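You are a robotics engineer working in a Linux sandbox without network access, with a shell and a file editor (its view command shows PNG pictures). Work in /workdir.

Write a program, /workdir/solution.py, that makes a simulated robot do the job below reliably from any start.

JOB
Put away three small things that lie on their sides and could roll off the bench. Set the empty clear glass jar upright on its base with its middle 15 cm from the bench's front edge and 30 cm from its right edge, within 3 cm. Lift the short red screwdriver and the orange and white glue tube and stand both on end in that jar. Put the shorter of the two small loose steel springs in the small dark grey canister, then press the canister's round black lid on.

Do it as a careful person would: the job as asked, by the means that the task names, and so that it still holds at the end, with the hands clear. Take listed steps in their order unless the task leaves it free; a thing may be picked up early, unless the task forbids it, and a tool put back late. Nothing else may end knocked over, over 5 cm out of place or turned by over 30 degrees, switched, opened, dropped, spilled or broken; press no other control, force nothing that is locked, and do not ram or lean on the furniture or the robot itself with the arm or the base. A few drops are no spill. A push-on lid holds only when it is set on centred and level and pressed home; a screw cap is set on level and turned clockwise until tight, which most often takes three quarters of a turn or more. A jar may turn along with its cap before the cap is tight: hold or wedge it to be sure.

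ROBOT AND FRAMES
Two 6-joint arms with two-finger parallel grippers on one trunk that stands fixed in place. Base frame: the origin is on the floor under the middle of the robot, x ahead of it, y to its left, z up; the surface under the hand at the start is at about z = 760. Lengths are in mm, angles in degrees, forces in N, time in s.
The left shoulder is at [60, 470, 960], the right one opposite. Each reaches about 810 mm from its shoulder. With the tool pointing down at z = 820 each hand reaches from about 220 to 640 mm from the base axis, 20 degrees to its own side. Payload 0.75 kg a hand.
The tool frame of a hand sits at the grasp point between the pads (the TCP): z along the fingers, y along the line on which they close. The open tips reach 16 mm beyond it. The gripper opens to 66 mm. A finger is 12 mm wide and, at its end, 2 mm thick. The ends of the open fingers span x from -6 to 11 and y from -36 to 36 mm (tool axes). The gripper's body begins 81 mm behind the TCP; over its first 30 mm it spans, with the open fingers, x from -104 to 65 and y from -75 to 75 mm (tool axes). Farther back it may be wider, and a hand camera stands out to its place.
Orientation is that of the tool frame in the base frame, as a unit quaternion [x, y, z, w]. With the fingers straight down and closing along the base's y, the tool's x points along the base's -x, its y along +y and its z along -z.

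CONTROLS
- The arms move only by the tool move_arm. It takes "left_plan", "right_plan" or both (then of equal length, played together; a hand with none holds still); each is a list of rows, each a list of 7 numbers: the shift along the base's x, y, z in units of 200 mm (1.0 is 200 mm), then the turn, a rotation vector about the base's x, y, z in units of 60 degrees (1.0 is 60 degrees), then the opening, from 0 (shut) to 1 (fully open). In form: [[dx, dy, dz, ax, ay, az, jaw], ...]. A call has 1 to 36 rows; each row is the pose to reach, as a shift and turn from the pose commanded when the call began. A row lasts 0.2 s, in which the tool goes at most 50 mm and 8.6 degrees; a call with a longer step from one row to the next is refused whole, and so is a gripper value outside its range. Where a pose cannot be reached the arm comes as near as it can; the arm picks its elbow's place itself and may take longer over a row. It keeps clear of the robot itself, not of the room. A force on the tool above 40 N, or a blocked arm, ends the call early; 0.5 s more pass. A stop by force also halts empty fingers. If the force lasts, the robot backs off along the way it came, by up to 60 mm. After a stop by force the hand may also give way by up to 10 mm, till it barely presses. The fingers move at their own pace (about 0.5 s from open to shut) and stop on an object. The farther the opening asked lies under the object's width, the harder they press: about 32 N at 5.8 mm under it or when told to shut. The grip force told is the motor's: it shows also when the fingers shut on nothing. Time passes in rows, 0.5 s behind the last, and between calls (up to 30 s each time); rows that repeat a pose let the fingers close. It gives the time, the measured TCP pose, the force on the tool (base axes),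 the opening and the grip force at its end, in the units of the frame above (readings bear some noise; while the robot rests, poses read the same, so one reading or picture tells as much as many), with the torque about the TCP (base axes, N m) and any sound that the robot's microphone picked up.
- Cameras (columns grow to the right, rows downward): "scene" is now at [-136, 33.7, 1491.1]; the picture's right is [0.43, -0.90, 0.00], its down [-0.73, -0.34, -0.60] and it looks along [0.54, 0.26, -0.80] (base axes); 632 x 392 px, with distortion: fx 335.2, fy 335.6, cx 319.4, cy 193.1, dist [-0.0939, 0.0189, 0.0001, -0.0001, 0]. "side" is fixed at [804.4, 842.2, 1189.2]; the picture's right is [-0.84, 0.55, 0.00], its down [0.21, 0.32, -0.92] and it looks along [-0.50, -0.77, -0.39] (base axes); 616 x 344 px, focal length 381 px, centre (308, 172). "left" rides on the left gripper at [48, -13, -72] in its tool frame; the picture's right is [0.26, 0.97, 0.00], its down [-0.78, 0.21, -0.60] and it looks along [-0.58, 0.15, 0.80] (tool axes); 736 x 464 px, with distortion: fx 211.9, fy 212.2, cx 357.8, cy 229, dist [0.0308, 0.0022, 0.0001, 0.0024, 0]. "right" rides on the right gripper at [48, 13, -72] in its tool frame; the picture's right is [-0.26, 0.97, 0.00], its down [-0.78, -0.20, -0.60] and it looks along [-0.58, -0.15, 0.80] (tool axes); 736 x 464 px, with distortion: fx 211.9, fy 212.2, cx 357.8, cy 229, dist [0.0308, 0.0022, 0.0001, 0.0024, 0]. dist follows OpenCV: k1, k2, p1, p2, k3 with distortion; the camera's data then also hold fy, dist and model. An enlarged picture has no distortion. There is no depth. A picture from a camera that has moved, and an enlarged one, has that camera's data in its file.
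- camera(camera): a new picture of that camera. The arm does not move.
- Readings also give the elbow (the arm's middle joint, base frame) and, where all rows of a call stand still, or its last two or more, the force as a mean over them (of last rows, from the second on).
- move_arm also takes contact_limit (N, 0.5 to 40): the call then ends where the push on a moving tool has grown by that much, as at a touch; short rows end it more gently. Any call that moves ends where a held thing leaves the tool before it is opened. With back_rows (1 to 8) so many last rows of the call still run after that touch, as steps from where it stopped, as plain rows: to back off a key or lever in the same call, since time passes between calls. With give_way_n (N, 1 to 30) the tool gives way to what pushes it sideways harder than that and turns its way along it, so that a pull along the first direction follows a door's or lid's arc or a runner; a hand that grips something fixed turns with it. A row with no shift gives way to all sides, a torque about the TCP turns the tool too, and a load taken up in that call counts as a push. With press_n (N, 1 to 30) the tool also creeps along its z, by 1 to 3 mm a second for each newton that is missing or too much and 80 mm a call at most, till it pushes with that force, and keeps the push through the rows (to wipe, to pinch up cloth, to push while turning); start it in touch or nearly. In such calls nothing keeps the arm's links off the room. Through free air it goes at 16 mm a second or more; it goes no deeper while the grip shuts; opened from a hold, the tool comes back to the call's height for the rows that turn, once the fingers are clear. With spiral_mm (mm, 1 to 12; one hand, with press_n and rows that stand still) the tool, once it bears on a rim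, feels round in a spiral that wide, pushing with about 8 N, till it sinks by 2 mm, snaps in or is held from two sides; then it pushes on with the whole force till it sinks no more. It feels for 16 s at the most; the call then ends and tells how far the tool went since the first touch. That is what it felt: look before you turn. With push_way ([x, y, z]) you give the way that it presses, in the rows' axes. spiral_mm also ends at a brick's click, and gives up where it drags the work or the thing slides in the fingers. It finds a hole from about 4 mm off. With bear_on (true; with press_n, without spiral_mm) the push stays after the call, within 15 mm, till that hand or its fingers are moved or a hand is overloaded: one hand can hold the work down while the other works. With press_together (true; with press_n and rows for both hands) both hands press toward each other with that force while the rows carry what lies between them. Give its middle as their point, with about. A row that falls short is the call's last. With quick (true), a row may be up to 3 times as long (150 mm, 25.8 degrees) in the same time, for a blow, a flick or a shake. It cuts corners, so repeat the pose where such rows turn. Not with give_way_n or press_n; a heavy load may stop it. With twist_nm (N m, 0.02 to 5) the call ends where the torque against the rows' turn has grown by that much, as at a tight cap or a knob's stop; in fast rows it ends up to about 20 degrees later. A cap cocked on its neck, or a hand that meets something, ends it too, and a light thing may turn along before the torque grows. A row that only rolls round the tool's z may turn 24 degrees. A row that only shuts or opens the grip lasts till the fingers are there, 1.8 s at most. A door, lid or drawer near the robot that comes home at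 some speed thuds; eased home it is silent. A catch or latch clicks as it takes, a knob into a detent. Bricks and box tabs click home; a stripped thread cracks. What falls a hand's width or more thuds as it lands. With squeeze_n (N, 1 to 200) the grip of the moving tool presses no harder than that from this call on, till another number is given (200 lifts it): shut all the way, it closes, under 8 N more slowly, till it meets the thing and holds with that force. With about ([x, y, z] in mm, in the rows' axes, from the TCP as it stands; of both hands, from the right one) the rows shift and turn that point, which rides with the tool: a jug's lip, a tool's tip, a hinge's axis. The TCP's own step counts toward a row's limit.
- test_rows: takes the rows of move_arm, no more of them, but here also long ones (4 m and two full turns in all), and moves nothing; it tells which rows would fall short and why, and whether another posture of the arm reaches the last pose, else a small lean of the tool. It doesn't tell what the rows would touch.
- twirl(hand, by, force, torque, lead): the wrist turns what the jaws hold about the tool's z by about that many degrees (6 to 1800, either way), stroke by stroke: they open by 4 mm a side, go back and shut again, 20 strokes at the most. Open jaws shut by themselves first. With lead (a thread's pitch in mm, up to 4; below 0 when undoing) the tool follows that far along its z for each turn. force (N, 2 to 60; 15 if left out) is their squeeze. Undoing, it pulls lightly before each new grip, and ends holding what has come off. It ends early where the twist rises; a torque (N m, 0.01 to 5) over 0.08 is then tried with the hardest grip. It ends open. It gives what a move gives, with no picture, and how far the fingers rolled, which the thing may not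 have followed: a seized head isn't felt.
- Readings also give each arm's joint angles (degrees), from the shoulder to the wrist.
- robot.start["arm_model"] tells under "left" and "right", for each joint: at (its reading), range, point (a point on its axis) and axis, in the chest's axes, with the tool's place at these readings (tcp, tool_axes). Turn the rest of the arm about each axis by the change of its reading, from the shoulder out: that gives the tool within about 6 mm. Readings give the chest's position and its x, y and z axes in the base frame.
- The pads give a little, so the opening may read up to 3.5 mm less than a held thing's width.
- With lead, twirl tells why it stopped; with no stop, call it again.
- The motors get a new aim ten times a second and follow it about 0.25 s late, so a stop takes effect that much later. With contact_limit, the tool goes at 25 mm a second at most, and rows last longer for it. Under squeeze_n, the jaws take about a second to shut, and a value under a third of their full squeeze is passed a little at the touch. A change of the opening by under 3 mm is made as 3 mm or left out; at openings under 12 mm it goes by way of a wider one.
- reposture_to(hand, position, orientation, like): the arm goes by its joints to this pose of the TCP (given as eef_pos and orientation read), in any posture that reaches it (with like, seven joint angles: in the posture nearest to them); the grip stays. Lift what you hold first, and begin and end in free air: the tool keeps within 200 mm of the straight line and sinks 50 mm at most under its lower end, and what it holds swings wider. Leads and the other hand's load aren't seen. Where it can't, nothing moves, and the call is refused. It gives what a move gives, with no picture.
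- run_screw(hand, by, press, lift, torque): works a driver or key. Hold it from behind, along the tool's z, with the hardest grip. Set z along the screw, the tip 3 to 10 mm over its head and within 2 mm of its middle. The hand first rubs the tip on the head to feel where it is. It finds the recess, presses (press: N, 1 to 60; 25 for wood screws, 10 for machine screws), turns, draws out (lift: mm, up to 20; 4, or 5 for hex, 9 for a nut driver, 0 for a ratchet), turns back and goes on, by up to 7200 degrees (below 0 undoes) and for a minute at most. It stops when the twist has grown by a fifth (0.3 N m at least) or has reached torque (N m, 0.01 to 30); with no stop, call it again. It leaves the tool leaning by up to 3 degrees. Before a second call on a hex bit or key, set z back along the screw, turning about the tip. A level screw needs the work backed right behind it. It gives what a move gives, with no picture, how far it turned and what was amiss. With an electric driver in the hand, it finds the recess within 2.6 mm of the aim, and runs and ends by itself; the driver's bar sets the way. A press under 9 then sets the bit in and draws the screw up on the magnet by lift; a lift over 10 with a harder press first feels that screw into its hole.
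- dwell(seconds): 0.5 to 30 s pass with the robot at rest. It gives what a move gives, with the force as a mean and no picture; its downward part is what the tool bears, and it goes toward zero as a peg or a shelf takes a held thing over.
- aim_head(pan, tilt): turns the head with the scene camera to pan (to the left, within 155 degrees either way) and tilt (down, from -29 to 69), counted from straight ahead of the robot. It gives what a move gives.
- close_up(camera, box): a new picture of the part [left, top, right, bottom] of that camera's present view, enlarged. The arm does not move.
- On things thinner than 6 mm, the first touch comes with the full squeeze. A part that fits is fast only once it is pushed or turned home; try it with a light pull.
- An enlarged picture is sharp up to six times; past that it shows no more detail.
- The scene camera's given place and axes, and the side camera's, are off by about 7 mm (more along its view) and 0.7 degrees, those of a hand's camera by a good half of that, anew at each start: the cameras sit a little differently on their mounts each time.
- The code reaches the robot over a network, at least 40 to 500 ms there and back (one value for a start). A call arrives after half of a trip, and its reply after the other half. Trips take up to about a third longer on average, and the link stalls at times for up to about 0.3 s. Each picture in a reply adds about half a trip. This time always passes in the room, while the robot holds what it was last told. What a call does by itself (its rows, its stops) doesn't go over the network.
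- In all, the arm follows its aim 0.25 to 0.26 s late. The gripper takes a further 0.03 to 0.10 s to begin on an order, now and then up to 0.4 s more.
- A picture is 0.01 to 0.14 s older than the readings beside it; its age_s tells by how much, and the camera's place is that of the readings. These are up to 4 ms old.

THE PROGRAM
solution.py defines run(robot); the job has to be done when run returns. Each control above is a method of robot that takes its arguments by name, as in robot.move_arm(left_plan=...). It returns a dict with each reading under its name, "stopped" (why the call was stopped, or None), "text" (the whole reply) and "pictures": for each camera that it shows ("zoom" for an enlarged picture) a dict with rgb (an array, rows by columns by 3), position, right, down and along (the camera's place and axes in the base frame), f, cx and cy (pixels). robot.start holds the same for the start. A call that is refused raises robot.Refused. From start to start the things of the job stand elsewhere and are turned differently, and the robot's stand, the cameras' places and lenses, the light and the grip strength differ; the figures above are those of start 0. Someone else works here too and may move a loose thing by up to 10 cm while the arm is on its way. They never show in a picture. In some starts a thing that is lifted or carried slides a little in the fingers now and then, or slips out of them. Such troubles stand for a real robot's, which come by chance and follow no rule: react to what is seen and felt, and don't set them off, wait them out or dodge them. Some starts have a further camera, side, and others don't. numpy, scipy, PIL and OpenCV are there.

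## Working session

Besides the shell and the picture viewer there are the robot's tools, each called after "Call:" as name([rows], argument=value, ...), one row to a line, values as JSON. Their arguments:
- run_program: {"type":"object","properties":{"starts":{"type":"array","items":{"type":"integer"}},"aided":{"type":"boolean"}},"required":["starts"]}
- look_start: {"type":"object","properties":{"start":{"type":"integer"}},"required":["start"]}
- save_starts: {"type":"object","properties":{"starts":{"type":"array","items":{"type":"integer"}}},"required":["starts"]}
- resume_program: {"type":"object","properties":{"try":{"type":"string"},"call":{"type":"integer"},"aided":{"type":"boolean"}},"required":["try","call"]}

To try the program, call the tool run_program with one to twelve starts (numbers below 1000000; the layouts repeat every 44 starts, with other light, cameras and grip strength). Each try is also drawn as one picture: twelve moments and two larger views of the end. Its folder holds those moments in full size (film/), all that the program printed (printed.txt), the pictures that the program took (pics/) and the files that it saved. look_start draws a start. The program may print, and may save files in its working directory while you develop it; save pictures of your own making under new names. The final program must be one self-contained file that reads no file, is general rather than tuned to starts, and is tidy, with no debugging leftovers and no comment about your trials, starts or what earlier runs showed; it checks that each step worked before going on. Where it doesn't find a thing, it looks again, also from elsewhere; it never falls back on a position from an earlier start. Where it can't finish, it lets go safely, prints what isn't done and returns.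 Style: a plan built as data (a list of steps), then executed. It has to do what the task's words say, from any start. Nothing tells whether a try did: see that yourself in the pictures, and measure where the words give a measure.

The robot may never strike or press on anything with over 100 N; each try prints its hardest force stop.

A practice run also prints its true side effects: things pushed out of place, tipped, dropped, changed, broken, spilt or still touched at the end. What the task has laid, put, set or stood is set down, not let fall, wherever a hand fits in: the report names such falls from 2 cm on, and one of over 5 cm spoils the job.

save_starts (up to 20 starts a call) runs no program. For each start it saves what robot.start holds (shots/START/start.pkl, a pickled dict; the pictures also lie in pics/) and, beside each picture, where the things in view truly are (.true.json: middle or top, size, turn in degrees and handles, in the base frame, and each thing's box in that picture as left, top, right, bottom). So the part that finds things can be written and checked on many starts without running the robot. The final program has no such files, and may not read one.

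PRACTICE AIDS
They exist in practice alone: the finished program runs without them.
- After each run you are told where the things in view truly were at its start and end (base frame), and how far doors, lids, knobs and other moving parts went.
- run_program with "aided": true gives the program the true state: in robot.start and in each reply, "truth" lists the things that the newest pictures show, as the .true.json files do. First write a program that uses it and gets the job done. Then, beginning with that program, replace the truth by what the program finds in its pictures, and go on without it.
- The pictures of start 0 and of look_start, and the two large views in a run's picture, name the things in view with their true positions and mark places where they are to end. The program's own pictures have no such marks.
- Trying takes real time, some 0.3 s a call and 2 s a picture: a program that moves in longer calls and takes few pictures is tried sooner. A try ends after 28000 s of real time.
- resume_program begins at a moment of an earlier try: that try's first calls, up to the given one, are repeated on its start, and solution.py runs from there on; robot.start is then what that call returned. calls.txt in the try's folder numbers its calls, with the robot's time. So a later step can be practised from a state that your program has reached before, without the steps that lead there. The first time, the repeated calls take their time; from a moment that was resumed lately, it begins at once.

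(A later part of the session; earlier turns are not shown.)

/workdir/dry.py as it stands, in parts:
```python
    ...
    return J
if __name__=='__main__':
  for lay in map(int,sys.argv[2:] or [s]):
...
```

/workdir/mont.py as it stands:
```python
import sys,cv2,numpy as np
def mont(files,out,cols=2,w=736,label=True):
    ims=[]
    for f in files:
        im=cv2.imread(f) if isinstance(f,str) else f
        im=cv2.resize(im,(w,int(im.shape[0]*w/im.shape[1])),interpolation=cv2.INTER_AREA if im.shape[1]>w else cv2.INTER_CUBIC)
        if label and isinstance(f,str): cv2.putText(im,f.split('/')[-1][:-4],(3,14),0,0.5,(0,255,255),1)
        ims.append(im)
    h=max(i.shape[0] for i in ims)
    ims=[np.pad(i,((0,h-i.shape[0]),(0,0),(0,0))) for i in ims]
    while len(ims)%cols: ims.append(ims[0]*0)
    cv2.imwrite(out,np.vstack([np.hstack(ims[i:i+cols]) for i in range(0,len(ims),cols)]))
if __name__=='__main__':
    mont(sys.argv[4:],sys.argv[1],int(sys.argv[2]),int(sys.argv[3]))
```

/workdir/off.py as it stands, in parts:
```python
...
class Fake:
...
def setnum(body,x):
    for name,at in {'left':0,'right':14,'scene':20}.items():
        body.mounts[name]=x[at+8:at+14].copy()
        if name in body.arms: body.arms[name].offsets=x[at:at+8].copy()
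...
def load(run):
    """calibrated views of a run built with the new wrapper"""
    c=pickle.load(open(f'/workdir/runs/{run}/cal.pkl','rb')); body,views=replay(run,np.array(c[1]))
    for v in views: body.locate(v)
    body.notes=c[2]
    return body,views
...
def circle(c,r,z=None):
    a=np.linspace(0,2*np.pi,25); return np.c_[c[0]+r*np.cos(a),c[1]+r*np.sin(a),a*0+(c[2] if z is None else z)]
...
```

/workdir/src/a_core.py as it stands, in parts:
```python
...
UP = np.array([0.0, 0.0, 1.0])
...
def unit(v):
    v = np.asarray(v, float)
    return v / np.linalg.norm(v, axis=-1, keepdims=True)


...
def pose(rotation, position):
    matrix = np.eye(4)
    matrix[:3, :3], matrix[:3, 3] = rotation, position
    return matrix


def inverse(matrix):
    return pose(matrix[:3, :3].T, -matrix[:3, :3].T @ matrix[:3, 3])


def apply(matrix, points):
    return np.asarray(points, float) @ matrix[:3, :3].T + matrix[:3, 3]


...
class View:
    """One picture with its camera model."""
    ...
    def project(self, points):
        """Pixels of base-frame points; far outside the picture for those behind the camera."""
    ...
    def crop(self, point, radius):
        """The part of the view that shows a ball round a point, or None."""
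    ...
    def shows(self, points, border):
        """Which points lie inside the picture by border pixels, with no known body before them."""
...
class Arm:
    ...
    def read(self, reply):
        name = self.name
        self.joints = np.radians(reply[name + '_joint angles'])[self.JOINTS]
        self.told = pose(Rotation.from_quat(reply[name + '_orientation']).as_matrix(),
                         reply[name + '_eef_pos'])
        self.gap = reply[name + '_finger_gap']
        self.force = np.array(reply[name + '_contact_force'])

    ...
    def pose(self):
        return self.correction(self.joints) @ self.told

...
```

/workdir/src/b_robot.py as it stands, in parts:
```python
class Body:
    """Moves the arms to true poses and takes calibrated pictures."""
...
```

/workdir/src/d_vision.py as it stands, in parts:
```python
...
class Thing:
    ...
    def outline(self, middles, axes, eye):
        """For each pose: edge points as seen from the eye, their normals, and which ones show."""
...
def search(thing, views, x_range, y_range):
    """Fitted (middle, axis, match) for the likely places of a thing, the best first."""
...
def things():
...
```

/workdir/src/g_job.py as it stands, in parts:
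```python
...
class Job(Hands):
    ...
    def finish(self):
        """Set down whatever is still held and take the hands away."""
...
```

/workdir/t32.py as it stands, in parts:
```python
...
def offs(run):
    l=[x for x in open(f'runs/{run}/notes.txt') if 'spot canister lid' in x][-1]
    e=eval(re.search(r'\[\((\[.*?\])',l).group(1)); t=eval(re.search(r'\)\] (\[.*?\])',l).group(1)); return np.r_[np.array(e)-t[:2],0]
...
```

View /workdir/v/a.png

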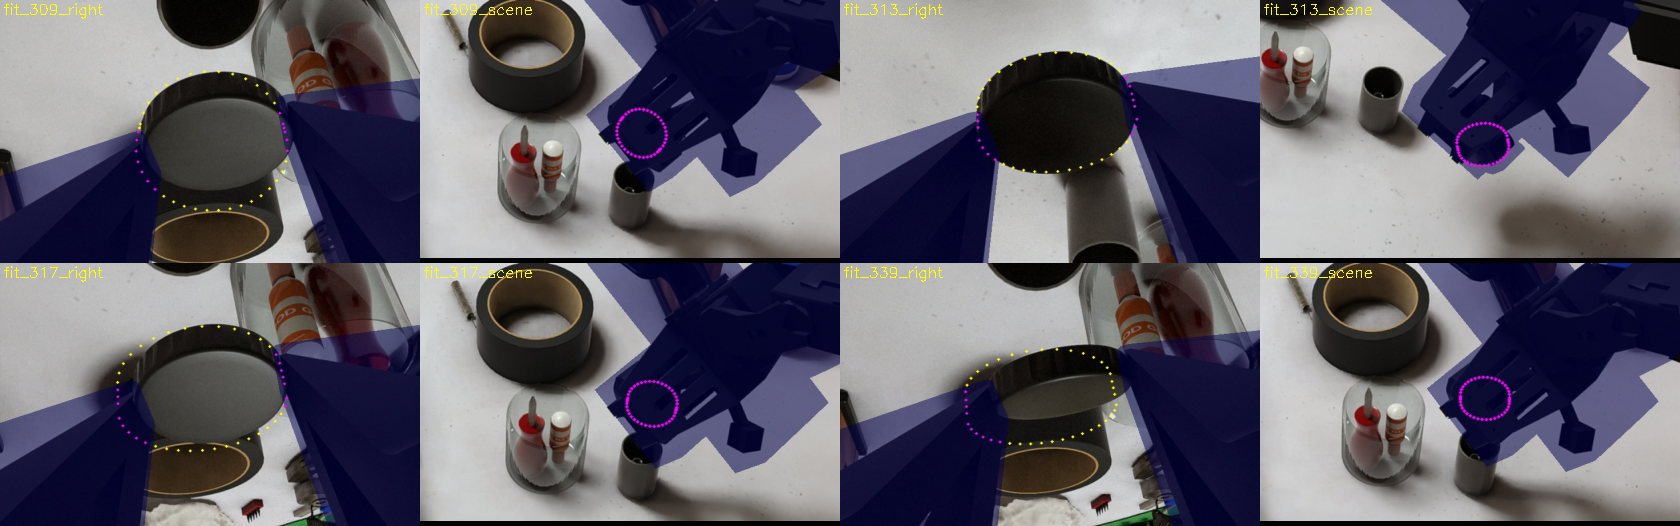

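```bash
cd /workdir; grep -A60 '== press the lid' runs/025_start137/notes.txt | cut -c1-200 | head -60; cat off.py; cat devwrap.py 2>/dev/null || ls
```

```text
306 == press the lid on the canister
306 bring the lid to the canister cost 0.0 [('right', 'h55 p0 r0', 36, 36), ('right', 'h64 p0 r0', 33, 63)]
309 refit canister lid 0.59 by [0.9 1.4 0. ] vs truth [-7.1, -0.7, 0.5] tilt 0/0
311   settle 2 2.0
312 refit canister lid 0.52 by [-1.4 -0.6  0. ] vs truth [-8.5, -1.3, 0.5] tilt 0/0
314   settle 2 0.8
315 down [1.1 0.1 0.2] [-5.5 -8.6  7.5] 
316 grip canister lid gap 34.6 of 35.4 33.1 force [-3.5 -5.3 10. ]
317 reach the canister cost 0.4 [('right', 'h49 p0 r0', 33, 66)]
317 look at the canister cost 3.3 [('right', 'h49 p0 r0', 27, 73)]
320 inspect canister lid 0.62 [ 1.6 -0.3 -0.1] 0.0 gap 34.6 vs truth [-6.6, -1.5, 2.1] tilt 0/0
321 refit canister 0.58 by [ 0.  -0.3  0. ] vs truth [-6.1, 0.9, 0.5] tilt 0/0
321 reach the canister cost 0.0 [('right', 'h49 p0 r0', 33, 64)]
322   settle 1 0.8
324 peek canister [(0.0, 0.0), (0.53, 2.6), (0.52, 1.7)]
332   settle 8 2.6
332 before [286.0, -29.0, 817.0] tilt 0 vessel [284.0, -32.0, 784.0] tilt 0
333 down [0.3 1.6 1.2] [1.6 1.8 8.8] 
334   push 8  None [ 0.7  1.5 -0.3] [ 6.5 11.6 13.9] 34.6 [286.0, -28.0, 811.0] tilt 6 vessel [284.0, -32.0, 784.0] tilt 1
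335   push 12  None [ 0.3  0.8 -0.8] [ 5.8 10.7 16.8] 34.6 [285.0, -29.0, 810.0] tilt 9 vessel [283.0, -32.0, 784.0] tilt 2
336   push 16  None [ 0.1  0.6 -1.3] [ 5.2 10.  17.2] 34.6 [285.0, -29.0, 810.0] tilt 10 vessel [283.0, -33.0, 784.0] tilt 2
337   push 20  None [ 0.1  0.6 -1.9] [ 2.8  4.5 20.6] 34.6 [285.0, -29.0, 810.0] tilt 11 vessel [283.0, -33.0, 784.0] tilt 1
338   push 24  None [-0.1  0.3 -2.1] [ 6.4 10.7 23.4] 34.6 [285.0, -30.0, 810.0] tilt 12 vessel [282.0, -34.0, 784.0] tilt 1
339 after [285.0, -30.0, 810.0] tilt 12 vessel [282.0, -34.0, 784.0] tilt 1
339 TROUBLE the lid did not snap on
340 == press the lid on the canister
340 reach the canister cost 0.0 [('right', 'h49 p0 r0', 33, 64)]
340 look at the canister cost 3.4 [('right', 'h49 p0 r0', 27, 71)]
343 inspect canister lid 0.59 [-0.   0.6 -0.3] 9.2 gap 34.6 vs truth [-5.8, -1.6, 0.5] tilt 9/12
344 refit canister 0.6 by [-3.6 -4.   0. ] vs truth [-6.6, -1.1, 0.5] tilt 0/0
344 reach the canister cost 0.6 [('right', 'h49 p9 r0', 39, 63)]
346   settle 2 1.6
348 peek canister [(0.5, 0.4), (0.0, 0.0), (0.5, 0.4)]
351   settle 3 0.8
351 before [280.0, -34.0, 815.0] tilt 3 vessel [281.0, -34.0, 784.0] tilt 0
352 down [-0.3  0.1 -1.5] [-1.  -2.4  7.4] 
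353   push 8  None [-0.6 -0.1 -2.1] [ 2.1  5.  12. ] 34.6 [280.0, -34.0, 809.0] tilt 3 vessel [281.0, -34.0, 784.0] tilt 1
354   push 12 snap None [-1.1 -0.8 -3.2] [ 2.4  7.4 12.7] 34.6 [280.0, -35.0, 808.0] tilt 2 vessel [280.0, -35.0, 784.0] tilt 1
357 look at the canister lid cost 2.5 [('right', 'h64 p0 r0', 31, 110)]
359 refit canister lid 0.7 by [-0.9 -0.6  0. ] vs truth [-6.5, 0.3, 0.3] tilt 0/0
359 after [280.0, -36.0, 809.0] tilt 0 vessel [280.0, -36.0, 784.0] tilt 0
359 == look over the result
361 look at the glass jar cost 5.7 [('left', 'h-52 p0 r0', 34, 149)]
364 refit glass jar 0.58 by [-0.1  0.   0. ] vs truth [-4.0, -3.4, 0.5] tilt 0/0
366 on end screwdriver 0.36 vs truth [-5.1, -3.2, 0.0] tilt 0/180
368 on end glue tube 0.33 vs truth [-5.0, -3.1, -2.4] tilt 0/180
import pickle,glob,json,sys,time,cv2,numpy as np
from mont import mont
np.set_printoptions(precision=1,suppress=True,linewidth=200)
for f in sorted(glob.glob('/workdir/src/*.py')): exec(compile(open(f).read(),f,'exec'))
def loadlog(run):
    st,log=pickle.load(open(glob.glob(f'/workdir/runs/{run}/log.pkl')[0] if not run.endswith('/') else run+'log.pkl','rb'))
    for n,k,rep in log:
        for p in rep.get('pictures',{}).values(): p['rgb']=cv2.imdecode(p['rgb'],1)
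    return st,log
class Fake:
    def __init__(s,st): s.start=st
def oldviews(run,start):
    st=pickle.load(open(f'shots/{start}/start.pkl','rb')); body=Body(Fake(st)); views=[]
    for f in sorted(glob.glob(f'runs/{run}/pics/*.json')):
        n=f.split('/')[-1][:-5]; c=n[4:]
        if n.startswith('000') or c=='scene': continue
        p=json.load(open(f)); p['rgb']=cv2.imread(f[:-4]+'png')[...,::-1]
        if c=='zoom': views.append(body.finish(p,'scene')); continue
        a=body.arms[c]; a.read(st); M=inverse(a.told)@View(st['pictures'][c],c).told
        T=View(p,c).told@inverse(M); a.joints=a.posture(T,-20); a.told=T; a.gap=66
        views.append(body.finish(p,c))
    return body,views
def replay(run,x=None):
    """body + list of (call index, view) for every picture of a logged run"""
    st,log=loadlog(run); body=Body(Fake(st)); views=[]
    if x is not None: setnum(body,x)
    for i,(n,k,rep) in enumerate(log):
        if 'left_eef_pos' in rep:
            for a in body.arms.values(): a.read(rep)
        for c,p in rep.get('pictures',{}).items():
            if k['camera']=='side': continue
            v=body.finish(p,k['camera']); v.zoom=c=='zoom'; v.index=i; v.truth={t['name']:t for t in rep.get('truth') or []}
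            if v.joints is not None: v.tool_told=body.arms[v.camera].told; v.gap=body.arms[v.camera].gap
            views.append(v)
    return body,views
def old006(run):
    L=pickle.load(open(f'runs/{run}/log.pkl','rb')); st=L[-1][2]; body=Body(Fake(st)); views=[]
    for tag,rd,rep in L[:-1]:
        for a in body.arms.values(): a.read(rd)
        h='left' if tag=='L' else 'right'; views.append(body.finish(rep['pictures'][h],h))
    return body,views
WORK=[('left',pose(facing(0),[582,403,775])),('left',pose(facing(-50,-30),[360,100,830])),('left',pose(facing(-50),[290,20,820])),('right',pose(facing(50),[320,-110,775])),('right',pose(facing(60),[290,20,820])),('right',pose(facing(60,30),[360,100,820]))]
def setnum(body,x):
    for name,at in {'left':0,'right':14,'scene':20}.items():
        body.mounts[name]=x[at+8:at+14].copy()
        if name in body.arms: body.arms[name].offsets=x[at:at+8].copy()
def workposes(body,x):
    out=[]
    for h,T in WORK:
        setnum(body,x*0); q=body.arms[h].posture(T); setnum(body,x); out.append(body.arms[h].correction(q)@T)
    return out
def compare(body,x,ref):
    A,B=workposes(body,x),workposes(body,ref); d=[difference(a,b) for a,b in zip(A,B)]
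    return 'pos '+str(np.array([np.linalg.norm(s) for s,_ in d]))+' z '+str(np.array([s[2] for s,_ in d]))+' rot '+str(np.array([np.degrees(np.linalg.norm(t)) for _,t in d]).round(2).tolist())+' mount '+str((x-ref)[11:14])+str((x-ref)[25:28])
def load(run):
    """calibrated views of a run built with the new wrapper"""
    c=pickle.load(open(f'/workdir/runs/{run}/cal.pkl','rb')); body,views=replay(run,np.array(c[1]))
    for v in views: body.locate(v)
    body.notes=c[2]
    return body,views
def draw(v,lines,scale=1,col=(0,255,255)):
    im=cv2.resize(v.rgb[...,::-1],None,fx=scale,fy=scale,interpolation=cv2.INTER_CUBIC) if isinstance(v,View) else v
    for P in lines:
        P=np.array(P,float); P=np.concatenate([np.linspace(a,b,12) for a,b in zip(P[:-1],P[1:])])
        cv2.polylines(im,[np.int32(np.clip((v.project(P)+.5)*scale-.5,-9000,9000)*8)],False,col,1,cv2.LINE_AA,3)
    cv2.putText(im,f'{getattr(v,"index","")} {v.camera}',(3,14),0,0.5,(0,255,255),1)
    return im
def circle(c,r,z=None):
    a=np.linspace(0,2*np.pi,25); return np.c_[c[0]+r*np.cos(a),c[1]+r*np.sin(a),a*0+(c[2] if z is None else z)]
def whiten(views):
    g=plane_grid((240,640),(-140,420),TABLE,6)
    for v in views:
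        p=v.sample(v.rgb,g)[v.sees(g)].astype(float)
        p=p[p.min(1)>0.6*p.max(1)] if len(p) else p
        v.gain=200/np.median(p[p.sum(1)>=np.percentile(p.sum(1),50)],0) if len(p)>20 else np.ones(3)
def dots(v,thing,m,a,im=None,scale=1):
    im=draw(v,[],scale) if im is None else im
    P,_,sh=thing.outline(m[None],a[None],v.place)
    for p in (v.project(P[0][sh[0]])+.5)*scale-.5: cv2.circle(im,tuple(np.int32(np.clip(p,-9000,9000)*8).tolist()),12,(0,255,255),-1,cv2.LINE_AA,3)
    return im
NAMES={'jar':'glass jar','canister':'canister','lid':'canister lid','screwdriver':'short screwdriver','tube':'glue tube','spring':'short spring'}
def sv(f):
    D,T=pickle.load(open(f,'rb')); V=[]
    for d in D:
        v=View.__new__(View); v.__dict__=d; v.rgb=cv2.imdecode(v.rgb,1); v.free=cv2.imdecode(v.free,0); V.append(v)
    return V,T

import pickle as _pk, traceback as _tb, time as _time
np.set_printoptions(precision=1,suppress=True,linewidth=200)
class _Rec:
    def __init__(s,r): s._r=r; s.start=r.start; s.Refused=r.Refused; s._log=[]; s.truth={}; s._see(r.start); s.notes=[]
    def _see(s,rep):
        for t in rep.get('truth') or []: s.truth[t['name']]=t
    def __getattr__(s,n):
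        def f(**k):
            rep=getattr(s._r,n)(**k); s._see(rep); keep={a:b for a,b in rep.items() if a not in('text','pictures')}
            if 'heard' in rep.get('text','') or rep.get('stopped'): keep['text']=rep['text']
            keep['pictures']={c:{**p,'rgb':cv2.imencode('.png',p['rgb'])[1]} for c,p in rep.get('pictures',{}).items()}
            s._log.append((n,k,keep)); return rep
        return f
_run=run; _BODY=[]; _init=Body.__init__
def _init2(s,r): _init(s,r); _BODY.append(s)
Body.__init__=_init2
def _key(st): return str((st['left_eef_pos'],st['left_joint angles'],round(st['pictures']['scene']['f'],1)))
def _numbers(b): L,R=b.arms.values(); return np.r_[L.offsets,b.mounts['left'],R.offsets,b.mounts['right'],b.mounts['scene']]
def cached(body):
    x=_CAL.get(_key(body.robot.start))
    if x is None: return False
    x=np.array(x)
    for name,at in {'left':0,'right':14,'scene':20}.items():
        body.mounts[name]=x[at+8:at+14].copy()
        if name in body.arms: body.arms[name].offsets=x[at:at+8].copy()
    return True
def run(robot):
    r=_Rec(robot); t=_time.time()
    try: _run(r)
    finally:
        _pk.dump((robot.start,r._log),open('log.pkl','wb')); print('real s',round(_time.time()-t))
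        if _BODY: _pk.dump((_key(robot.start),_numbers(_BODY[0]).tolist(),r.notes),open('cal.pkl','wb'))
_NAMES={'screwdriver':'short screwdriver'}
def _true(s,thing):
    t=s.body.robot.truth.get(_NAMES.get(thing.name,thing.name))
    return t and f"{np.array(t['centre']).round(1).tolist()} tilt {t.get('tilt')}"
def _off(s,thing,m,a):
    t=s.body.robot.truth.get(_NAMES.get(thing.name,thing.name))
    return t and f"{(m-t['centre']).round(1).tolist()} tilt {np.degrees(np.arccos(min(abs(a[2]),1))):.0f}/{t.get('tilt')}"
def _note(s,*a):
    r=s.body.robot
    if len(a)>4 and isinstance(a[-3],Thing):
        views,thing,m,ax=a[-4:]; a=a[:-4]; ims=[]
        for v in views:
            im=np.ascontiguousarray(np.where(v.free[...,None]>0,v.rgb,v.rgb//2+[0,0,40]).astype(np.uint8)[...,::-1]); P,_,sh=thing.outline(m[None],ax[None],v.place)
            for p,ok in zip(v.project(P[0][sh[0]]),v.sees(P[0][sh[0]])): cv2.circle(im,tuple(np.int32(np.clip(p,-9000,9000)*8).tolist()),16,(0,255,255) if ok else (255,0,255),-1,cv2.LINE_AA,3)
            cv2.imwrite(f'fit_{len(r._log):03d}_{v.camera}.jpg',im)
    line=f'{len(r._log)} '+' '.join(str(x) for x in a if not (isinstance(x,tuple) and any(isinstance(y,np.ndarray) for y in x))).replace('np.float64','')
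    r.notes.append(line); open('notes.txt','a').write(line+'\n')
Hands.note=_note; Hands.true=_true; Hands.off=_off
def _angles(s,t):
    y=t[:3,1]; h=heading_of(y)-90; f=flat(h)
    return f"h{(h+180)%360-180:.0f} p{np.degrees(np.arctan2(t[:3,2]@f,-t[2,2])):.0f} r{np.degrees(np.arcsin(y[2])):.0f}"
Hands.angles=_angles
def _peek(s,thing,arm):
    views=s.pictures(thing,[arm.name,'scene']); out=[]
    for vs in (views[:1],views[1:],views):
        m,a,sc=fit_resting(thing,vs,thing.middle,thing.axis); out.append((round(float(sc),2),round(float(np.linalg.norm(m-thing.middle)),1)))
    s.note('peek',thing.name,out,views,thing,m,a)
Hands.peek=_peek
```

```bash
cd /workdir; grep -h 'inspect canister lid' runs/02[2-5]_start*/notes.txt | cut -c1-120 | awk '{print}' | head -80; du -sh runs; df -h . | tail -1
```

```text
302 inspect canister lid 0.56 [ 0.6 -0.3 -0. ] -9.2 gap 34.6 vs truth [5.2, -1.0, 0.7] tilt 9/0
306 inspect canister lid 0.63 [-2.1  1.4  0.1] 7.3 gap 34.6 vs truth [7.0, -1.5, -1.5] tilt 6/8
297 inspect canister lid 0.56 [ 3.4 -1.6  0.9] 0.0 gap 34.7 vs truth [-0.3, -0.0, 3.3] tilt 0/0
300 inspect canister lid 0.6 [0.  0.8 0.3] 0.0 gap 34.6 vs truth [0.2, -2.3, 1.7] tilt 0/1
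298 inspect canister lid 0.66 [-0.2 -0.1  0. ] 0.0 gap 34.5 vs truth [-3.9, -2.0, 1.6] tilt 0/1
469 inspect canister lid 0.58 [0.  1.1 1.1] 0.0 gap 34.3 vs truth [9.2, 0.6, -0.3] tilt 0/0
296 inspect canister lid 0.27 [-0.   0.8  1.3] 0.0 gap 34.0 vs truth [-4.8, -2.7, 1.8] tilt 0/0
300 inspect canister lid 0.53 [0.1 0.  0.5] -9.2 gap 34.8 vs truth [5.7, -1.3, 0.6] tilt 9/0
297 inspect canister lid 0.61 [-0.   0.5  1.7] 0.0 gap 34.7 vs truth [2.4, -1.0, -0.5] tilt 0/0
323 inspect canister lid 0.4 [ 0.2  1.4 -0.5] -6.7 gap 34.7 vs truth [3.2, -1.9, 1.0] tilt 7/0
312 inspect canister lid 0.69 [ 0.2  0.8 -0.3] 0.0 gap 34.6 vs truth [-1.9, 0.2, 0.5] tilt 0/0
315 inspect canister lid 0.55 [ 0.   0.8 -0.3] 0.0 gap 34.0 vs truth [-3.9, -0.1, 0.3] tilt 0/0
359 inspect canister lid 0.38 [0.  1.6 0.4] 0.0 gap 34.2 vs truth [0.9, -4.8, -0.8] tilt 1/1
304 inspect canister lid 0.67 [0.  0.4 0.3] 0.0 gap 34.3 vs truth [1.6, 0.4, 0.0] tilt 0/0
294 inspect canister lid 0.63 [-0.   0.1  0.5] 0.0 gap 34.5 vs truth [2.3, 0.9, 1.0] tilt 0/0
319 inspect canister lid 0.65 [0.  1.6 0.3] 0.0 gap 34.4 vs truth [1.5, 0.7, 0.4] tilt 0/0
301 inspect canister lid 0.65 [-0.   0.4  0.6] 0.0 gap 34.6 vs truth [-2.8, 0.4, -0.1] tilt 0/0
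302 inspect canister lid 0.69 [0.  0.4 0.6] 0.0 gap 34.6 vs truth [-2.2, -3.6, 0.6] tilt 0/0
319 inspect canister lid 0.72 [ 0.   1.1 -0.3] 0.0 gap 34.5 vs truth [4.3, -1.9, -0.1] tilt 0/0
312 inspect canister lid 0.69 [-0.   0.8  0.2] 0.0 gap 34.8 vs truth [3.6, -0.2, 0.1] tilt 0/0
288 inspect canister lid 0.61 [-0.   0.7 -0.7] 0.0 gap 34.6 vs truth [0.9, 4.5, -1.4] tilt 0/1
313 inspect canister lid 0.67 [ 1.7 -0.8  1. ] 0.0 gap 34.7 vs truth [4.3, -1.8, 2.1] tilt 0/0
319 inspect canister lid 0.5 [0.  0.9 0.2] 0.0 gap 34.6 vs truth [-7.1, 0.9, -0.5] tilt 0/1
342 inspect canister lid 0.65 [ 0.1  3.  -0.2] 0.0 gap 34.3 vs truth [10.0, 1.9, -0.1] tilt 0/1
335 inspect canister lid 0.7 [ 0.   0.8 -0.1] 0.0 gap 34.6 vs truth [-0.9, 1.9, -0.1] tilt 0/0
400 inspect canister lid 0.55 [ 0.  -1.8  0.9] 0.0 gap 34.0 vs truth [-3.5, 3.6, 0.5] tilt 0/2
359 inspect canister lid 0.57 [ 3.  -1.2 -0.3] 0.0 gap 34.8 vs truth [-0.7, 2.5, 3.6] tilt 0/0
328 inspect canister lid 0.36 [2.3 0.6 0. ] 0.0 gap 34.6 vs truth [1.7, -0.7, 2.9] tilt 0/0
331 inspect canister lid 0.74 [0.  0.1 0.2] 0.0 gap 34.5 vs truth [1.0, 1.5, 1.2] tilt 0/1
343 inspect canister lid 0.62 [ 2.6  1.1 -0.1] 0.0 gap 34.7 vs truth [-10.7, -2.3, 2.5] tilt 0/1
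502 inspect canister lid 0.3 [ 0.1  0.2 -1. ] 0.0 gap 34.4 vs truth [10.6, 0.3, 0.3] tilt 0/0
295 inspect canister lid 0.71 [ 0.   0.4 -0.7] 0.0 gap 34.6 vs truth [-7.9, -2.8, 0.1] tilt 0/0
336 inspect canister lid 0.52 [0.1 0.4 0.7] -9.2 gap 35.0 vs truth [-4.2, 2.5, 0.2] tilt 9/0
321 inspect canister lid 0.66 [-0.   0.5  0.1] 0.0 gap 34.6 vs truth [-0.7, 0.3, -0.3] tilt 0/0
311 inspect canister lid 0.67 [0.  0.5 0.7] 0.0 gap 34.6 vs truth [1.6, -0.3, -0.3] tilt 0/0
311 inspect canister lid 0.64 [-0.  -0.1  1.1] 0.0 gap 34.4 vs truth [-1.4, -1.2, 0.4] tilt 0/0
320 inspect canister lid 0.62 [ 1.6 -0.3 -0.1] 0.0 gap 34.6 vs truth [-6.6, -1.5, 2.1] tilt 0/0
343 inspect canister lid 0.59 [-0.   0.6 -0.3] 9.2 gap 34.6 vs truth [-5.8, -1.6, 0.5] tilt 9/12
306 inspect canister lid 0.46 [0.  2.4 0.9] 0.0 gap 34.4 vs truth [2.8, -2.1, 0.5] tilt 0/0
370 inspect canister lid 0.71 [0.  2.5 1. ] 0.0 gap 33.9 vs truth [5.8, 1.5, -0.4] tilt 0/1
302 inspect canister lid 0.48 [ 2.2 -0.8  1.2] 0.0 gap 34.6 vs truth [-5.8, 1.9, 1.7] tilt 0/0
300 inspect canister lid 0.61 [0.  0.6 1.4] 0.0 gap 34.7 vs truth [-0.8, -3.7, -0.3] tilt 0/0
309 inspect canister lid 0.38 [ 1.5  4.3 -0.8] -18.1 gap 34.5 vs truth [7.1, 4.3, 0.7] tilt 18/0
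313 inspect canister lid 0.51 [ 1.1 -2.3  1.7] 21.0 gap 34.5 vs truth [5.5, 3.1, 1.0] tilt 21/18
317 inspect canister lid 0.28 [ 5.  -4.9 -1.4] 0.0 gap 34.5 vs truth [1.5, -2.4, 6.2] tilt 0/4
339 inspect canister lid 0.26 [-0.2  2.6 -3.4] 6.5 gap 34.8 vs truth [6.6, -0.5, 6.1] tilt 7/19
366 inspect canister lid 0.26 [ 0.  -0.4  4. ] 0.0 gap 34.5 vs truth [4.0, 0.3, 5.2] tilt 1/13
389 inspect canister lid 0.36 [0.  0.7 0.1] 0.0 gap 34.3 vs truth [4.8, 1.3, 5.4] tilt 1/12
393 inspect canister lid 0.33 [-3.   3.9 -1. ] 0.0 gap 34.3 vs truth [6.6, 3.6, 1.7] tilt 1/11
397 inspect canister lid 0.27 [ 0.   0.6 -2. ] 0.0 gap 34.1 vs truth [8.3, 2.6, 2.6] tilt 0/11
418 inspect canister lid 0.26 [-5.9 -0.4  0.6] 0.0 gap 34.1 vs truth [6.9, 4.0, -3.2] tilt 1/8
422 inspect canister lid 0.28 [-0.  -0.2  0.8] 18.5 gap 34.1 vs truth [6.6, 2.4, -4.0] tilt 19/7
426 inspect canister lid 0.22 [ 0.1  1.1 -0.3] -3.7 gap 34.1 vs truth [7.2, 5.3, -3.1] tilt 3/11
331 inspect canister lid 0.68 [-0.6  1.3 -0.5] 0.0 gap 34.1 vs truth [2.7, -2.0, -0.3] tilt 0/1
311 inspect canister lid 0.64 [0.  0.9 1.1] 0.0 gap 34.6 vs truth [6.5, -0.5, -0.6] tilt 0/0
308 inspect canister lid 0.46 [ 3.5 -1.8  1. ] 0.0 gap 34.8 vs truth [1.1, 0.9, 3.3] tilt 0/0
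314 inspect canister lid 0.61 [0.  0.2 1.4] 0.0 gap 34.6 vs truth [1.0, -2.2, 0.3] tilt 0/0
311 inspect canister lid 0.69 [0.  0.  0.6] 0.0 gap 34.6 vs truth [-4.0, -2.6, 1.2] tilt 0/0
8.9G	runs
/dev/vda        252G   12G   70G  15% /
```

```bash
cd /workdir; export OMP_NUM_THREADS=1; cat > lidset.py <<'E'
from off import *
import re,os
def build(run):
    notes=open(f'runs/{run}/notes.txt').read().splitlines()
    if not any('inspect canister lid' in l for l in notes): return []
    c=pickle.load(open(f'runs/{run}/cal.pkl','rb'))
    st,log=pickle.load(open(f'runs/{run}/log.pkl','rb')); body=Body(Fake(st)); setnum(body,np.array(c[1]))
    def truth(i,name):
        for n,k,rep in log[:i][::-1]:
            for t in rep.get('truth') or []:
                if t['name']==name: return t
    def seek(i):
        for n,k,rep in log[:i][::-1]:
            if 'left_eef_pos' in rep:
                for a in body.arms.values(): a.read(rep)
                return
    def view(i):
        n,k,rep=log[i]; seek(i+1); p=dict(list(rep['pictures'].values())[0]); p['rgb']=cv2.imdecode(p['rgb'],1)
        return body.finish(p,k['camera'])
    out=[]; vec=lambda l: np.array(eval(re.search(r'vs truth (\[.*?\])',l).group(1)))
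    for j,l in enumerate(notes):
        i=int(l.split()[0])
        if 'refit canister lid' in l and 'vs truth [' in l: mid=vec(l)+truth(i,'canister lid')['centre']; hand=log[i-1][1]['camera']
        if 'grip canister lid' in l:
            seek(i); T=body.arms[hand].pose.copy(); m=apply(inverse(T),mid); a=UP@T[:3,:3]; m[1]=0; a=unit(a*[1,0,1]); fresh=True
        if 'did not snap' in l: fresh=False
        if 'inspect canister lid' in l:
            V=[view(i-2),view(i-1)]; seek(i); T=body.arms[hand].pose.copy(); t=truth(i,'canister lid')
            off=vec(notes[j+1]) if 'refit canister' in notes[j+1] and 'vs truth [' in notes[j+1] else np.zeros(3)
            for v in V: v.rgb=cv2.imencode('.png',v.rgb)[1]; v.free=cv2.imencode('.png',v.free)[1]
            out.append(dict(run=run,i=i,views=[v.__dict__ for v in V],tool=T,m=m.copy(),a=a.copy(),fresh=fresh,true=np.array(t['centre'])+off*[1,1,0]+[0,0,.5],tilt=t.get('tilt'),note=l))
    return out
D=[]
for r in sorted(os.listdir('runs')):
    if r[:3] in('020','021','022','023','024','025') and os.path.exists(f'runs/{r}/cal.pkl'):
        try: D+=build(r)
        except Exception as e: print(r,repr(e))
pickle.dump(D,open('lidset.pkl','wb')); print(len(D))
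E
time python3 lidset.py; cat src/a_core.py
```

```text
020_start44 FileNotFoundError(2, 'No such file or directory')
020_start54 FileNotFoundError(2, 'No such file or directory')
74
"""Put the screwdriver and the glue tube in the jar and the short spring in the canister.

The arms' readings are off by joint offsets, so the program first calibrates both arms and
the cameras against each other from pictures of the bench. All later poses are true poses in
the base frame (mm, radians unless a name says degrees), held as 4 x 4 matrices.
"""
import collections
import contextlib
import copy
import itertools

import cv2
import numpy as np
from scipy import ndimage
from scipy.spatial import ConvexHull
from scipy.spatial.transform import Rotation

TABLE = 760.0
UP = np.array([0.0, 0.0, 1.0])
OPEN = 66.0
PADS = np.array([3.0, 0.0, 16.0])  # middle between the ends of the fingers, in the tool frame
# Cross sections of one finger: tool z, half width along x, inner and outer face along y.
FINGER = np.array([[16, 5.5, 0, 1.6], [0, 11, 1.4, 8], [-20, 18, 3.2, 17],
                   [-40, 26, 5, 25], [-55, 30, 6.3, 27], [-78, 30, 6.3, 27]])


class Trouble(Exception):
    """A step did not work out."""


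# ---------------------------------------------------------------- geometry

def unit(v):
    v = np.asarray(v, float)
    return v / np.linalg.norm(v, axis=-1, keepdims=True)


def rot(vector):
    return cv2.Rodrigues(np.asarray(vector, float))[0]


def rotvec(matrix):
    return Rotation.from_matrix(matrix[:3, :3]).as_rotvec()


def pose(rotation, position):
    matrix = np.eye(4)
    matrix[:3, :3], matrix[:3, 3] = rotation, position
    return matrix


def inverse(matrix):
    return pose(matrix[:3, :3].T, -matrix[:3, :3].T @ matrix[:3, 3])


def apply(matrix, points):
    return np.asarray(points, float) @ matrix[:3, :3].T + matrix[:3, 3]


def shifted(matrix, by):
    return pose(matrix[:3, :3], matrix[:3, 3] + by)


def difference(target, now):
    """Shift and turn (base axes) that lead from one pose to another."""
    return target[:3, 3] - now[:3, 3], rotvec(target[:3, :3] @ now[:3, :3].T)


def blend(first, last, share):
    shift, turn = difference(last, first)
    return pose(rot(turn * share) @ first[:3, :3], first[:3, 3] + shift * share)


def flat(degrees):
    """The level direction with this heading."""
    a = np.radians(degrees)
    return np.array([np.cos(a), np.sin(a), 0.0])


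def heading_of(vector):
    return np.degrees(np.arctan2(vector[1], vector[0]))


def facing(heading, pitch=0.0, spin=0.0):
    """Tool axes: fingers down, swung forward by pitch along heading, spun about themselves."""
    return (rot(UP * np.radians(heading)) @ rot([0, -np.radians(pitch), 0])
            @ np.diag([-1.0, 1.0, -1.0]) @ rot(UP * np.radians(spin)))


def pads_at(rotation, point):
    """The tool pose that has the middle of the fingertips' ends at a point."""
    return pose(rotation, point - rotation @ PADS)


def skew(v):
    return np.cross(np.eye(3), np.asarray(v)[..., None, :])


def fingers(gap):
    """Corners of the cross sections of both fingers in the tool frame."""
    return np.array([[[PADS[0] + sx * half, side * (gap / 2 + y), z]
                      for z, half, *faces in FINGER for sx in (-1, 1) for y in faces]
                     for side in (-1, 1)])


def finger_edges(gap):
    """Points along the edges of both fingers in the tool frame."""
    sections = fingers(gap).reshape(2, -1, 4, 3)
    return np.linspace(sections[:, :3], sections[:, 1:4], 5).reshape(-1, 3)


def block(*ranges):
    """Points all through a box."""
    return np.array(list(itertools.product(*(np.linspace(low, high, int((high - low) / 20) + 2)
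                                             for low, high in ranges))))


# The rest of a hand in the tool frame: finger rail, camera, camera bracket and wrist.
HAND = [block((-30, 30), (-75, 75), (-111, -78)), block((30, 65), (-32, 32), (-111, -77)),
        block((-104, -30), (-25, 25), (-135, -81)), block((-30, 30), (-32, 32), (-225, -111))]


# ---------------------------------------------------------------- cameras

class View:
    """One picture with its camera model."""

    def __init__(self, picture, camera, joints=None):
        self.rgb = np.ascontiguousarray(picture['rgb'])
        self.camera, self.joints = camera, joints
        axes = np.array([picture['right'], picture['down'], picture['along']], float).T
        self.told = pose(Rotation.from_matrix(axes).as_matrix(), picture['position'])
        self.pose = self.told
        self.focal = np.array([picture['f'], picture.get('fy', picture['f'])], float)
        self.middle = np.array([picture['cx'], picture['cy']], float)
        dist = picture.get('dist')
        self.dist = np.zeros(5) if dist is None else np.array(dist, float)
        self.size = np.array(self.rgb.shape[1::-1])
        self.free = np.full(self.rgb.shape[:2], 255, np.uint8)
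        self.blockers = []

    @property
    def place(self):
        return self.pose[:3, 3]

    def project(self, points):
        """Pixels of base-frame points; far outside the picture for those behind the camera."""
        q = (np.asarray(points, float) - self.place) @ self.pose[:3, :3]
        depth = np.maximum(q[..., 2], 1e-3)
        x, y = np.clip(q[..., 0] / depth, -4, 4), np.clip(q[..., 1] / depth, -4, 4)
        if self.dist.any():
            k1, k2, p1, p2, k3 = self.dist
            r2 = x * x + y * y
            gain = 1 + r2 * (k1 + r2 * (k2 + r2 * k3))
            x, y = (x * gain + 2 * p1 * x * y + p2 * (r2 + 2 * x * x),
                    y * gain + 2 * p2 * x * y + p1 * (r2 + 2 * y * y))
        return np.stack([x, y], -1) * self.focal + self.middle

    def sample(self, image, points, smooth=True):
        """Values of an image of this view at base-frame points (0 outside the picture)."""
        pixels = self.project(points).astype(np.float32)
        count = pixels.size // 2
        grid = np.zeros((-(-count // 1024) * 1024, 2), np.float32)
        grid[:count] = pixels.reshape(-1, 2)
        found = cv2.remap(image, grid.reshape(-1, 1024, 2), None,
                          cv2.INTER_LINEAR if smooth else cv2.INTER_NEAREST)
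        tail = image.shape[2:]
        return found.reshape((-1,) + tail)[:count].reshape(pixels.shape[:-1] + tail)

    def sees(self, points):
        return self.sample(self.free, points, smooth=False) > 0

    def scale(self, points):
        """Pixels per mm at these points."""
        return self.focal[0] / np.maximum((points - self.place) @ self.pose[:3, 2], 20)

    def crop(self, point, radius):
        """The part of the view that shows a ball round a point, or None."""
        pixels = self.project(point + radius * np.array(list(itertools.product((-1, 1), repeat=3))))
        low = np.clip(pixels.min(0), 0, self.size).astype(int)
        high = np.clip(pixels.max(0), 0, self.size).astype(int)
        if (high - low).min() < 8:
            return None
        part = copy.copy(self)
        window = slice(low[1], high[1]), slice(low[0], high[0])
        part.rgb, part.free = self.rgb[window].copy(), self.free[window].copy()
        part.middle, part.size = self.middle - low, high - low
        return part

    def balance(self):
        """Scale the colours so that the bench top comes out an even light grey."""
        grid = plane_grid((240, 680), (-160, 460), TABLE, 4)
        colours = np.float32(self.sample(self.rgb, grid)[self.sees(grid)])
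        colours = colours[colours.min(1) > np.maximum(0.7 * colours.max(1), 70)]
        if len(colours) > 40:
            white = np.median(colours[colours.sum(1) >= np.median(colours.sum(1))], 0)
            self.rgb = np.uint8(np.clip(self.rgb * (200 / np.maximum(white, 90)), 0, 255))

    def hide(self, points, margin=0.0):
        """Note a convex body that hides what lies behind it."""
        ahead = points[unit(points - self.place) @ self.pose[:3, 2] > 0.1]
        if len(ahead) >= 3:
            self.blockers.append(ConvexHull(points).equations - [0, 0, 0, margin])
            hull = cv2.convexHull(np.int32(np.clip(self.project(ahead), -9000, 9000)))
            cv2.fillConvexPoly(self.free, hull, 0)
            cv2.polylines(self.free, [hull], True, 0, int(2 * margin * self.scale(ahead[0])) + 1)

    def shows(self, points, border):
        """Which points lie inside the picture by border pixels, with no known body before them."""
        pixels = self.project(points)
        shown = ((pixels > border) & (pixels < self.size - 1 - border)).all(1)
        for faces in self.blockers:
            rate = (points - self.place) @ faces[:, :3].T + 1e-9
            share = -(faces[:, :3] @ self.place + faces[:, 3]) / rate
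            enters, leaves = np.where(rate < 0, share, 0).max(1), np.where(rate > 0, share, 1).min(1)
            shown &= enters >= np.minimum(leaves, 1)
        return shown


def plane_grid(x_range, y_range, z, step):
    """Points of a level grid; rows run along y, columns along x."""
    x, y = np.meshgrid(np.arange(*x_range, step), np.arange(*y_range, step))
    return np.stack([x, y, np.full_like(x, z)], -1).astype(float)


# ---------------------------------------------------------------- arms

class Arm:
    """Kinematics of one arm, with the calibrated difference between read and true pose."""
    JOINTS = [0, 1, 3, 4, 5, 6]
    GIVE = np.radians([0.153, 0.153, 0.153, 0.57, 0.57, 0.57]) / 1000  # of each joint, per N mm

    def __init__(self, name, start):
        model = start['arm_model'][name]
        chest = pose(np.array(start['chest axes']).T, start['chest position'])
        pick = lambda key: np.array([model[key][j] for j in self.JOINTS], float)
        self.name = name
        self.axes = unit(pick('axis')) @ chest[:3, :3].T
        self.points = apply(chest, pick('point'))
        self.zero, self.limits = np.radians(pick('at')), np.radians(pick('range'))
        tool_axes = Rotation.from_matrix(np.array(model['tool_axes']).T).as_matrix()
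        self.tool = chest @ pose(tool_axes, model['tcp'])
        self.offsets = np.zeros(8)
        self.read(start)
        self.commanded, self.jaw = self.told, min(self.gap / OPEN, 1.0)
        self.lead, self.bias, self.doubt = np.zeros(6), np.zeros(6), 1.0
        self.load = None

    def read(self, reply):
        name = self.name
        self.joints = np.radians(reply[name + '_joint angles'])[self.JOINTS]
        self.told = pose(Rotation.from_quat(reply[name + '_orientation']).as_matrix(),
                         reply[name + '_eef_pos'])
        self.gap = reply[name + '_finger_gap']
        self.force = np.array(reply[name + '_contact_force'])

    def chain(self, joints):
        """Joint axes, points on them and the tool pose."""
        turn, shift = np.eye(3), np.zeros(3)
        axes, points = np.empty((6, 3)), np.empty((6, 3))
        for j, angle in enumerate(joints - self.zero):
            axes[j], points[j] = turn @ self.axes[j], turn @ self.points[j] + shift
            turn = turn @ rot(self.axes[j] * angle)
            shift = points[j] - turn @ self.points[j]
        return axes, points, pose(turn, shift) @ self.tool

    def error_terms(self, joints):
        """Joint errors per calibration number: six offsets, sag of shoulder and elbow."""
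        axes, points, tool = self.chain(joints)
        hand = apply(tool, [0, 0, -130])
        terms = np.c_[np.eye(6), np.zeros((6, 2))]
        for k, j in enumerate((1, 2)):
            terms[j, 6 + k] = axes[j] @ np.cross(hand - points[j], -UP) / 300
        return terms

    def correction(self, joints):
        """The rigid motion that takes read poses to true ones in this posture."""
        true = joints + self.error_terms(joints) @ self.offsets
        return self.chain(true)[2] @ inverse(self.chain(joints)[2])

    @property
    def pose(self):
        return self.correction(self.joints) @ self.told

    def solve(self, target, seed):
        """Joint angles near the seed that give this read pose, or None."""
        joints = np.array(seed, float)
        for _ in range(40):
            axes, points, tool = self.chain(joints)
            shift, turn = difference(target, tool)
            if np.linalg.norm(shift) < 0.02 and np.linalg.norm(turn) < 2e-4:
                return joints
            jacobian = np.r_[np.cross(axes, tool[:3, 3] - points).T, 200 * axes.T]
            step = np.linalg.solve(jacobian.T @ jacobian + 4 * np.eye(6),
                                   jacobian.T @ np.r_[shift, 200 * turn])
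            joints += step * min(1.0, 0.5 / np.abs(step).max())
        return None

    def posture(self, target, margin=3.0):
        """Read joint angles for a true pose (elbow up, wrist bent down), or None."""
        wrist = apply(target, [0, 0, -200]) - self.points[0]
        seed = np.radians([0, 20, 75, 0, 85, 0])
        now = self.chain(seed)[1][4] - self.points[0]
        seed[0] += self.axes[0, 2] * np.radians(heading_of(wrist) - heading_of(now))
        axes, _, tool = self.chain(seed)
        seed[5] += axes[5] @ rotvec(target[:3, :3] @ tool[:3, :3].T)
        joints = self.solve(target, seed)
        if joints is None:
            return None
        joints -= self.error_terms(joints) @ self.offsets
        joints = (joints + np.pi) % (2 * np.pi) - np.pi
        return joints if self.room(joints) > margin and joints[4] > 0.15 else None

    def command_for(self, told, joints):
        """The command that brings the arm to a read pose against its friction and sag.

        Each joint's lead runs from -1 to 1 over the band in which its friction holds it still.
        """
        tool = self.chain(joints)[2]
        load = np.hypot(*(apply(tool, [0, 0, -150]) - self.points[1])[:2]) / 500
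        lag = self.lead * [0.1, 0.72 + 0.45 * load, 0.45, 0.05, 0.2, 0.15]
        lag[1] -= 1.3 * load
        aim = self.chain(joints + np.radians(lag))[2] @ inverse(tool) @ told
        return pose(rot(self.bias[3:]) @ aim[:3, :3], aim[:3, 3] + self.bias[:3])

    def room(self, joints):
        """Degrees to the nearest joint limit; a stretched elbow counts as one."""
        spare = np.degrees(np.minimum(joints - self.limits[:, 0], self.limits[:, 1] - joints))
        spare[2] -= 14
        return spare.min()
real	0m7.228s
user	0m5.694s
sys	0m1.311s
```

```bash
cd /workdir; export OMP_NUM_THREADS=1; cat > lidshow.py <<'E'
from off import *
def lidset():
    D=pickle.load(open('lidset.pkl','rb'))
    for d in D:
        V=[]
        for x in d['views']:
            v=View.__new__(View); v.__dict__=x; v.rgb=cv2.imdecode(v.rgb,1); v.free=cv2.imdecode(v.free,0); V.append(v)
        d['views']=V
    return D
def sheet(ims,cols,f):
    h,w=ims[0].shape[:2]; ims=[cv2.resize(i,(w,h)) for i in ims]+[ims[0]*0]*(-len(ims)%cols)
    cv2.imwrite(f,np.vstack([np.hstack(ims[k:k+cols]) for k in range(0,len(ims),cols)]))
def tile(d,thing,m,a,w=230):
    v=d['views'][0]; c=v.crop(apply(d['tool'],d['m']),15); im=np.ascontiguousarray((255*(c.rgb[...,::-1]/255.)**0.6).astype(np.uint8))
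    P,_,sh=thing.outline(m[None],a[None],c.place)
    for p,ok in zip(c.project(P[0][sh[0]]),c.shows(P[0][sh[0]],1)): cv2.circle(im,tuple(np.int32(np.clip(p,-9000,9000)*8).tolist()),22,(0,255,255) if ok else (255,0,255),-1,cv2.LINE_AA,3)
    im=cv2.resize(im,(w,int(w*.8)),interpolation=cv2.INTER_AREA); cv2.putText(im,d['run'][9:]+' '+str(d['i']),(2,12),0,.45,(0,0,255),1); return im
if __name__=='__main__':
    D=lidset(); lid=things()['lid']
    sel=[d for d in D if d['fresh']]
    print(len(sel))
    sheet([tile(d,lid,apply(d['tool'],d['m']),d['tool'][:3,:3]@d['a']) for d in sel[:63]],9,'v/a.png')
E
python3 lidshow.py
```

```text
65
```

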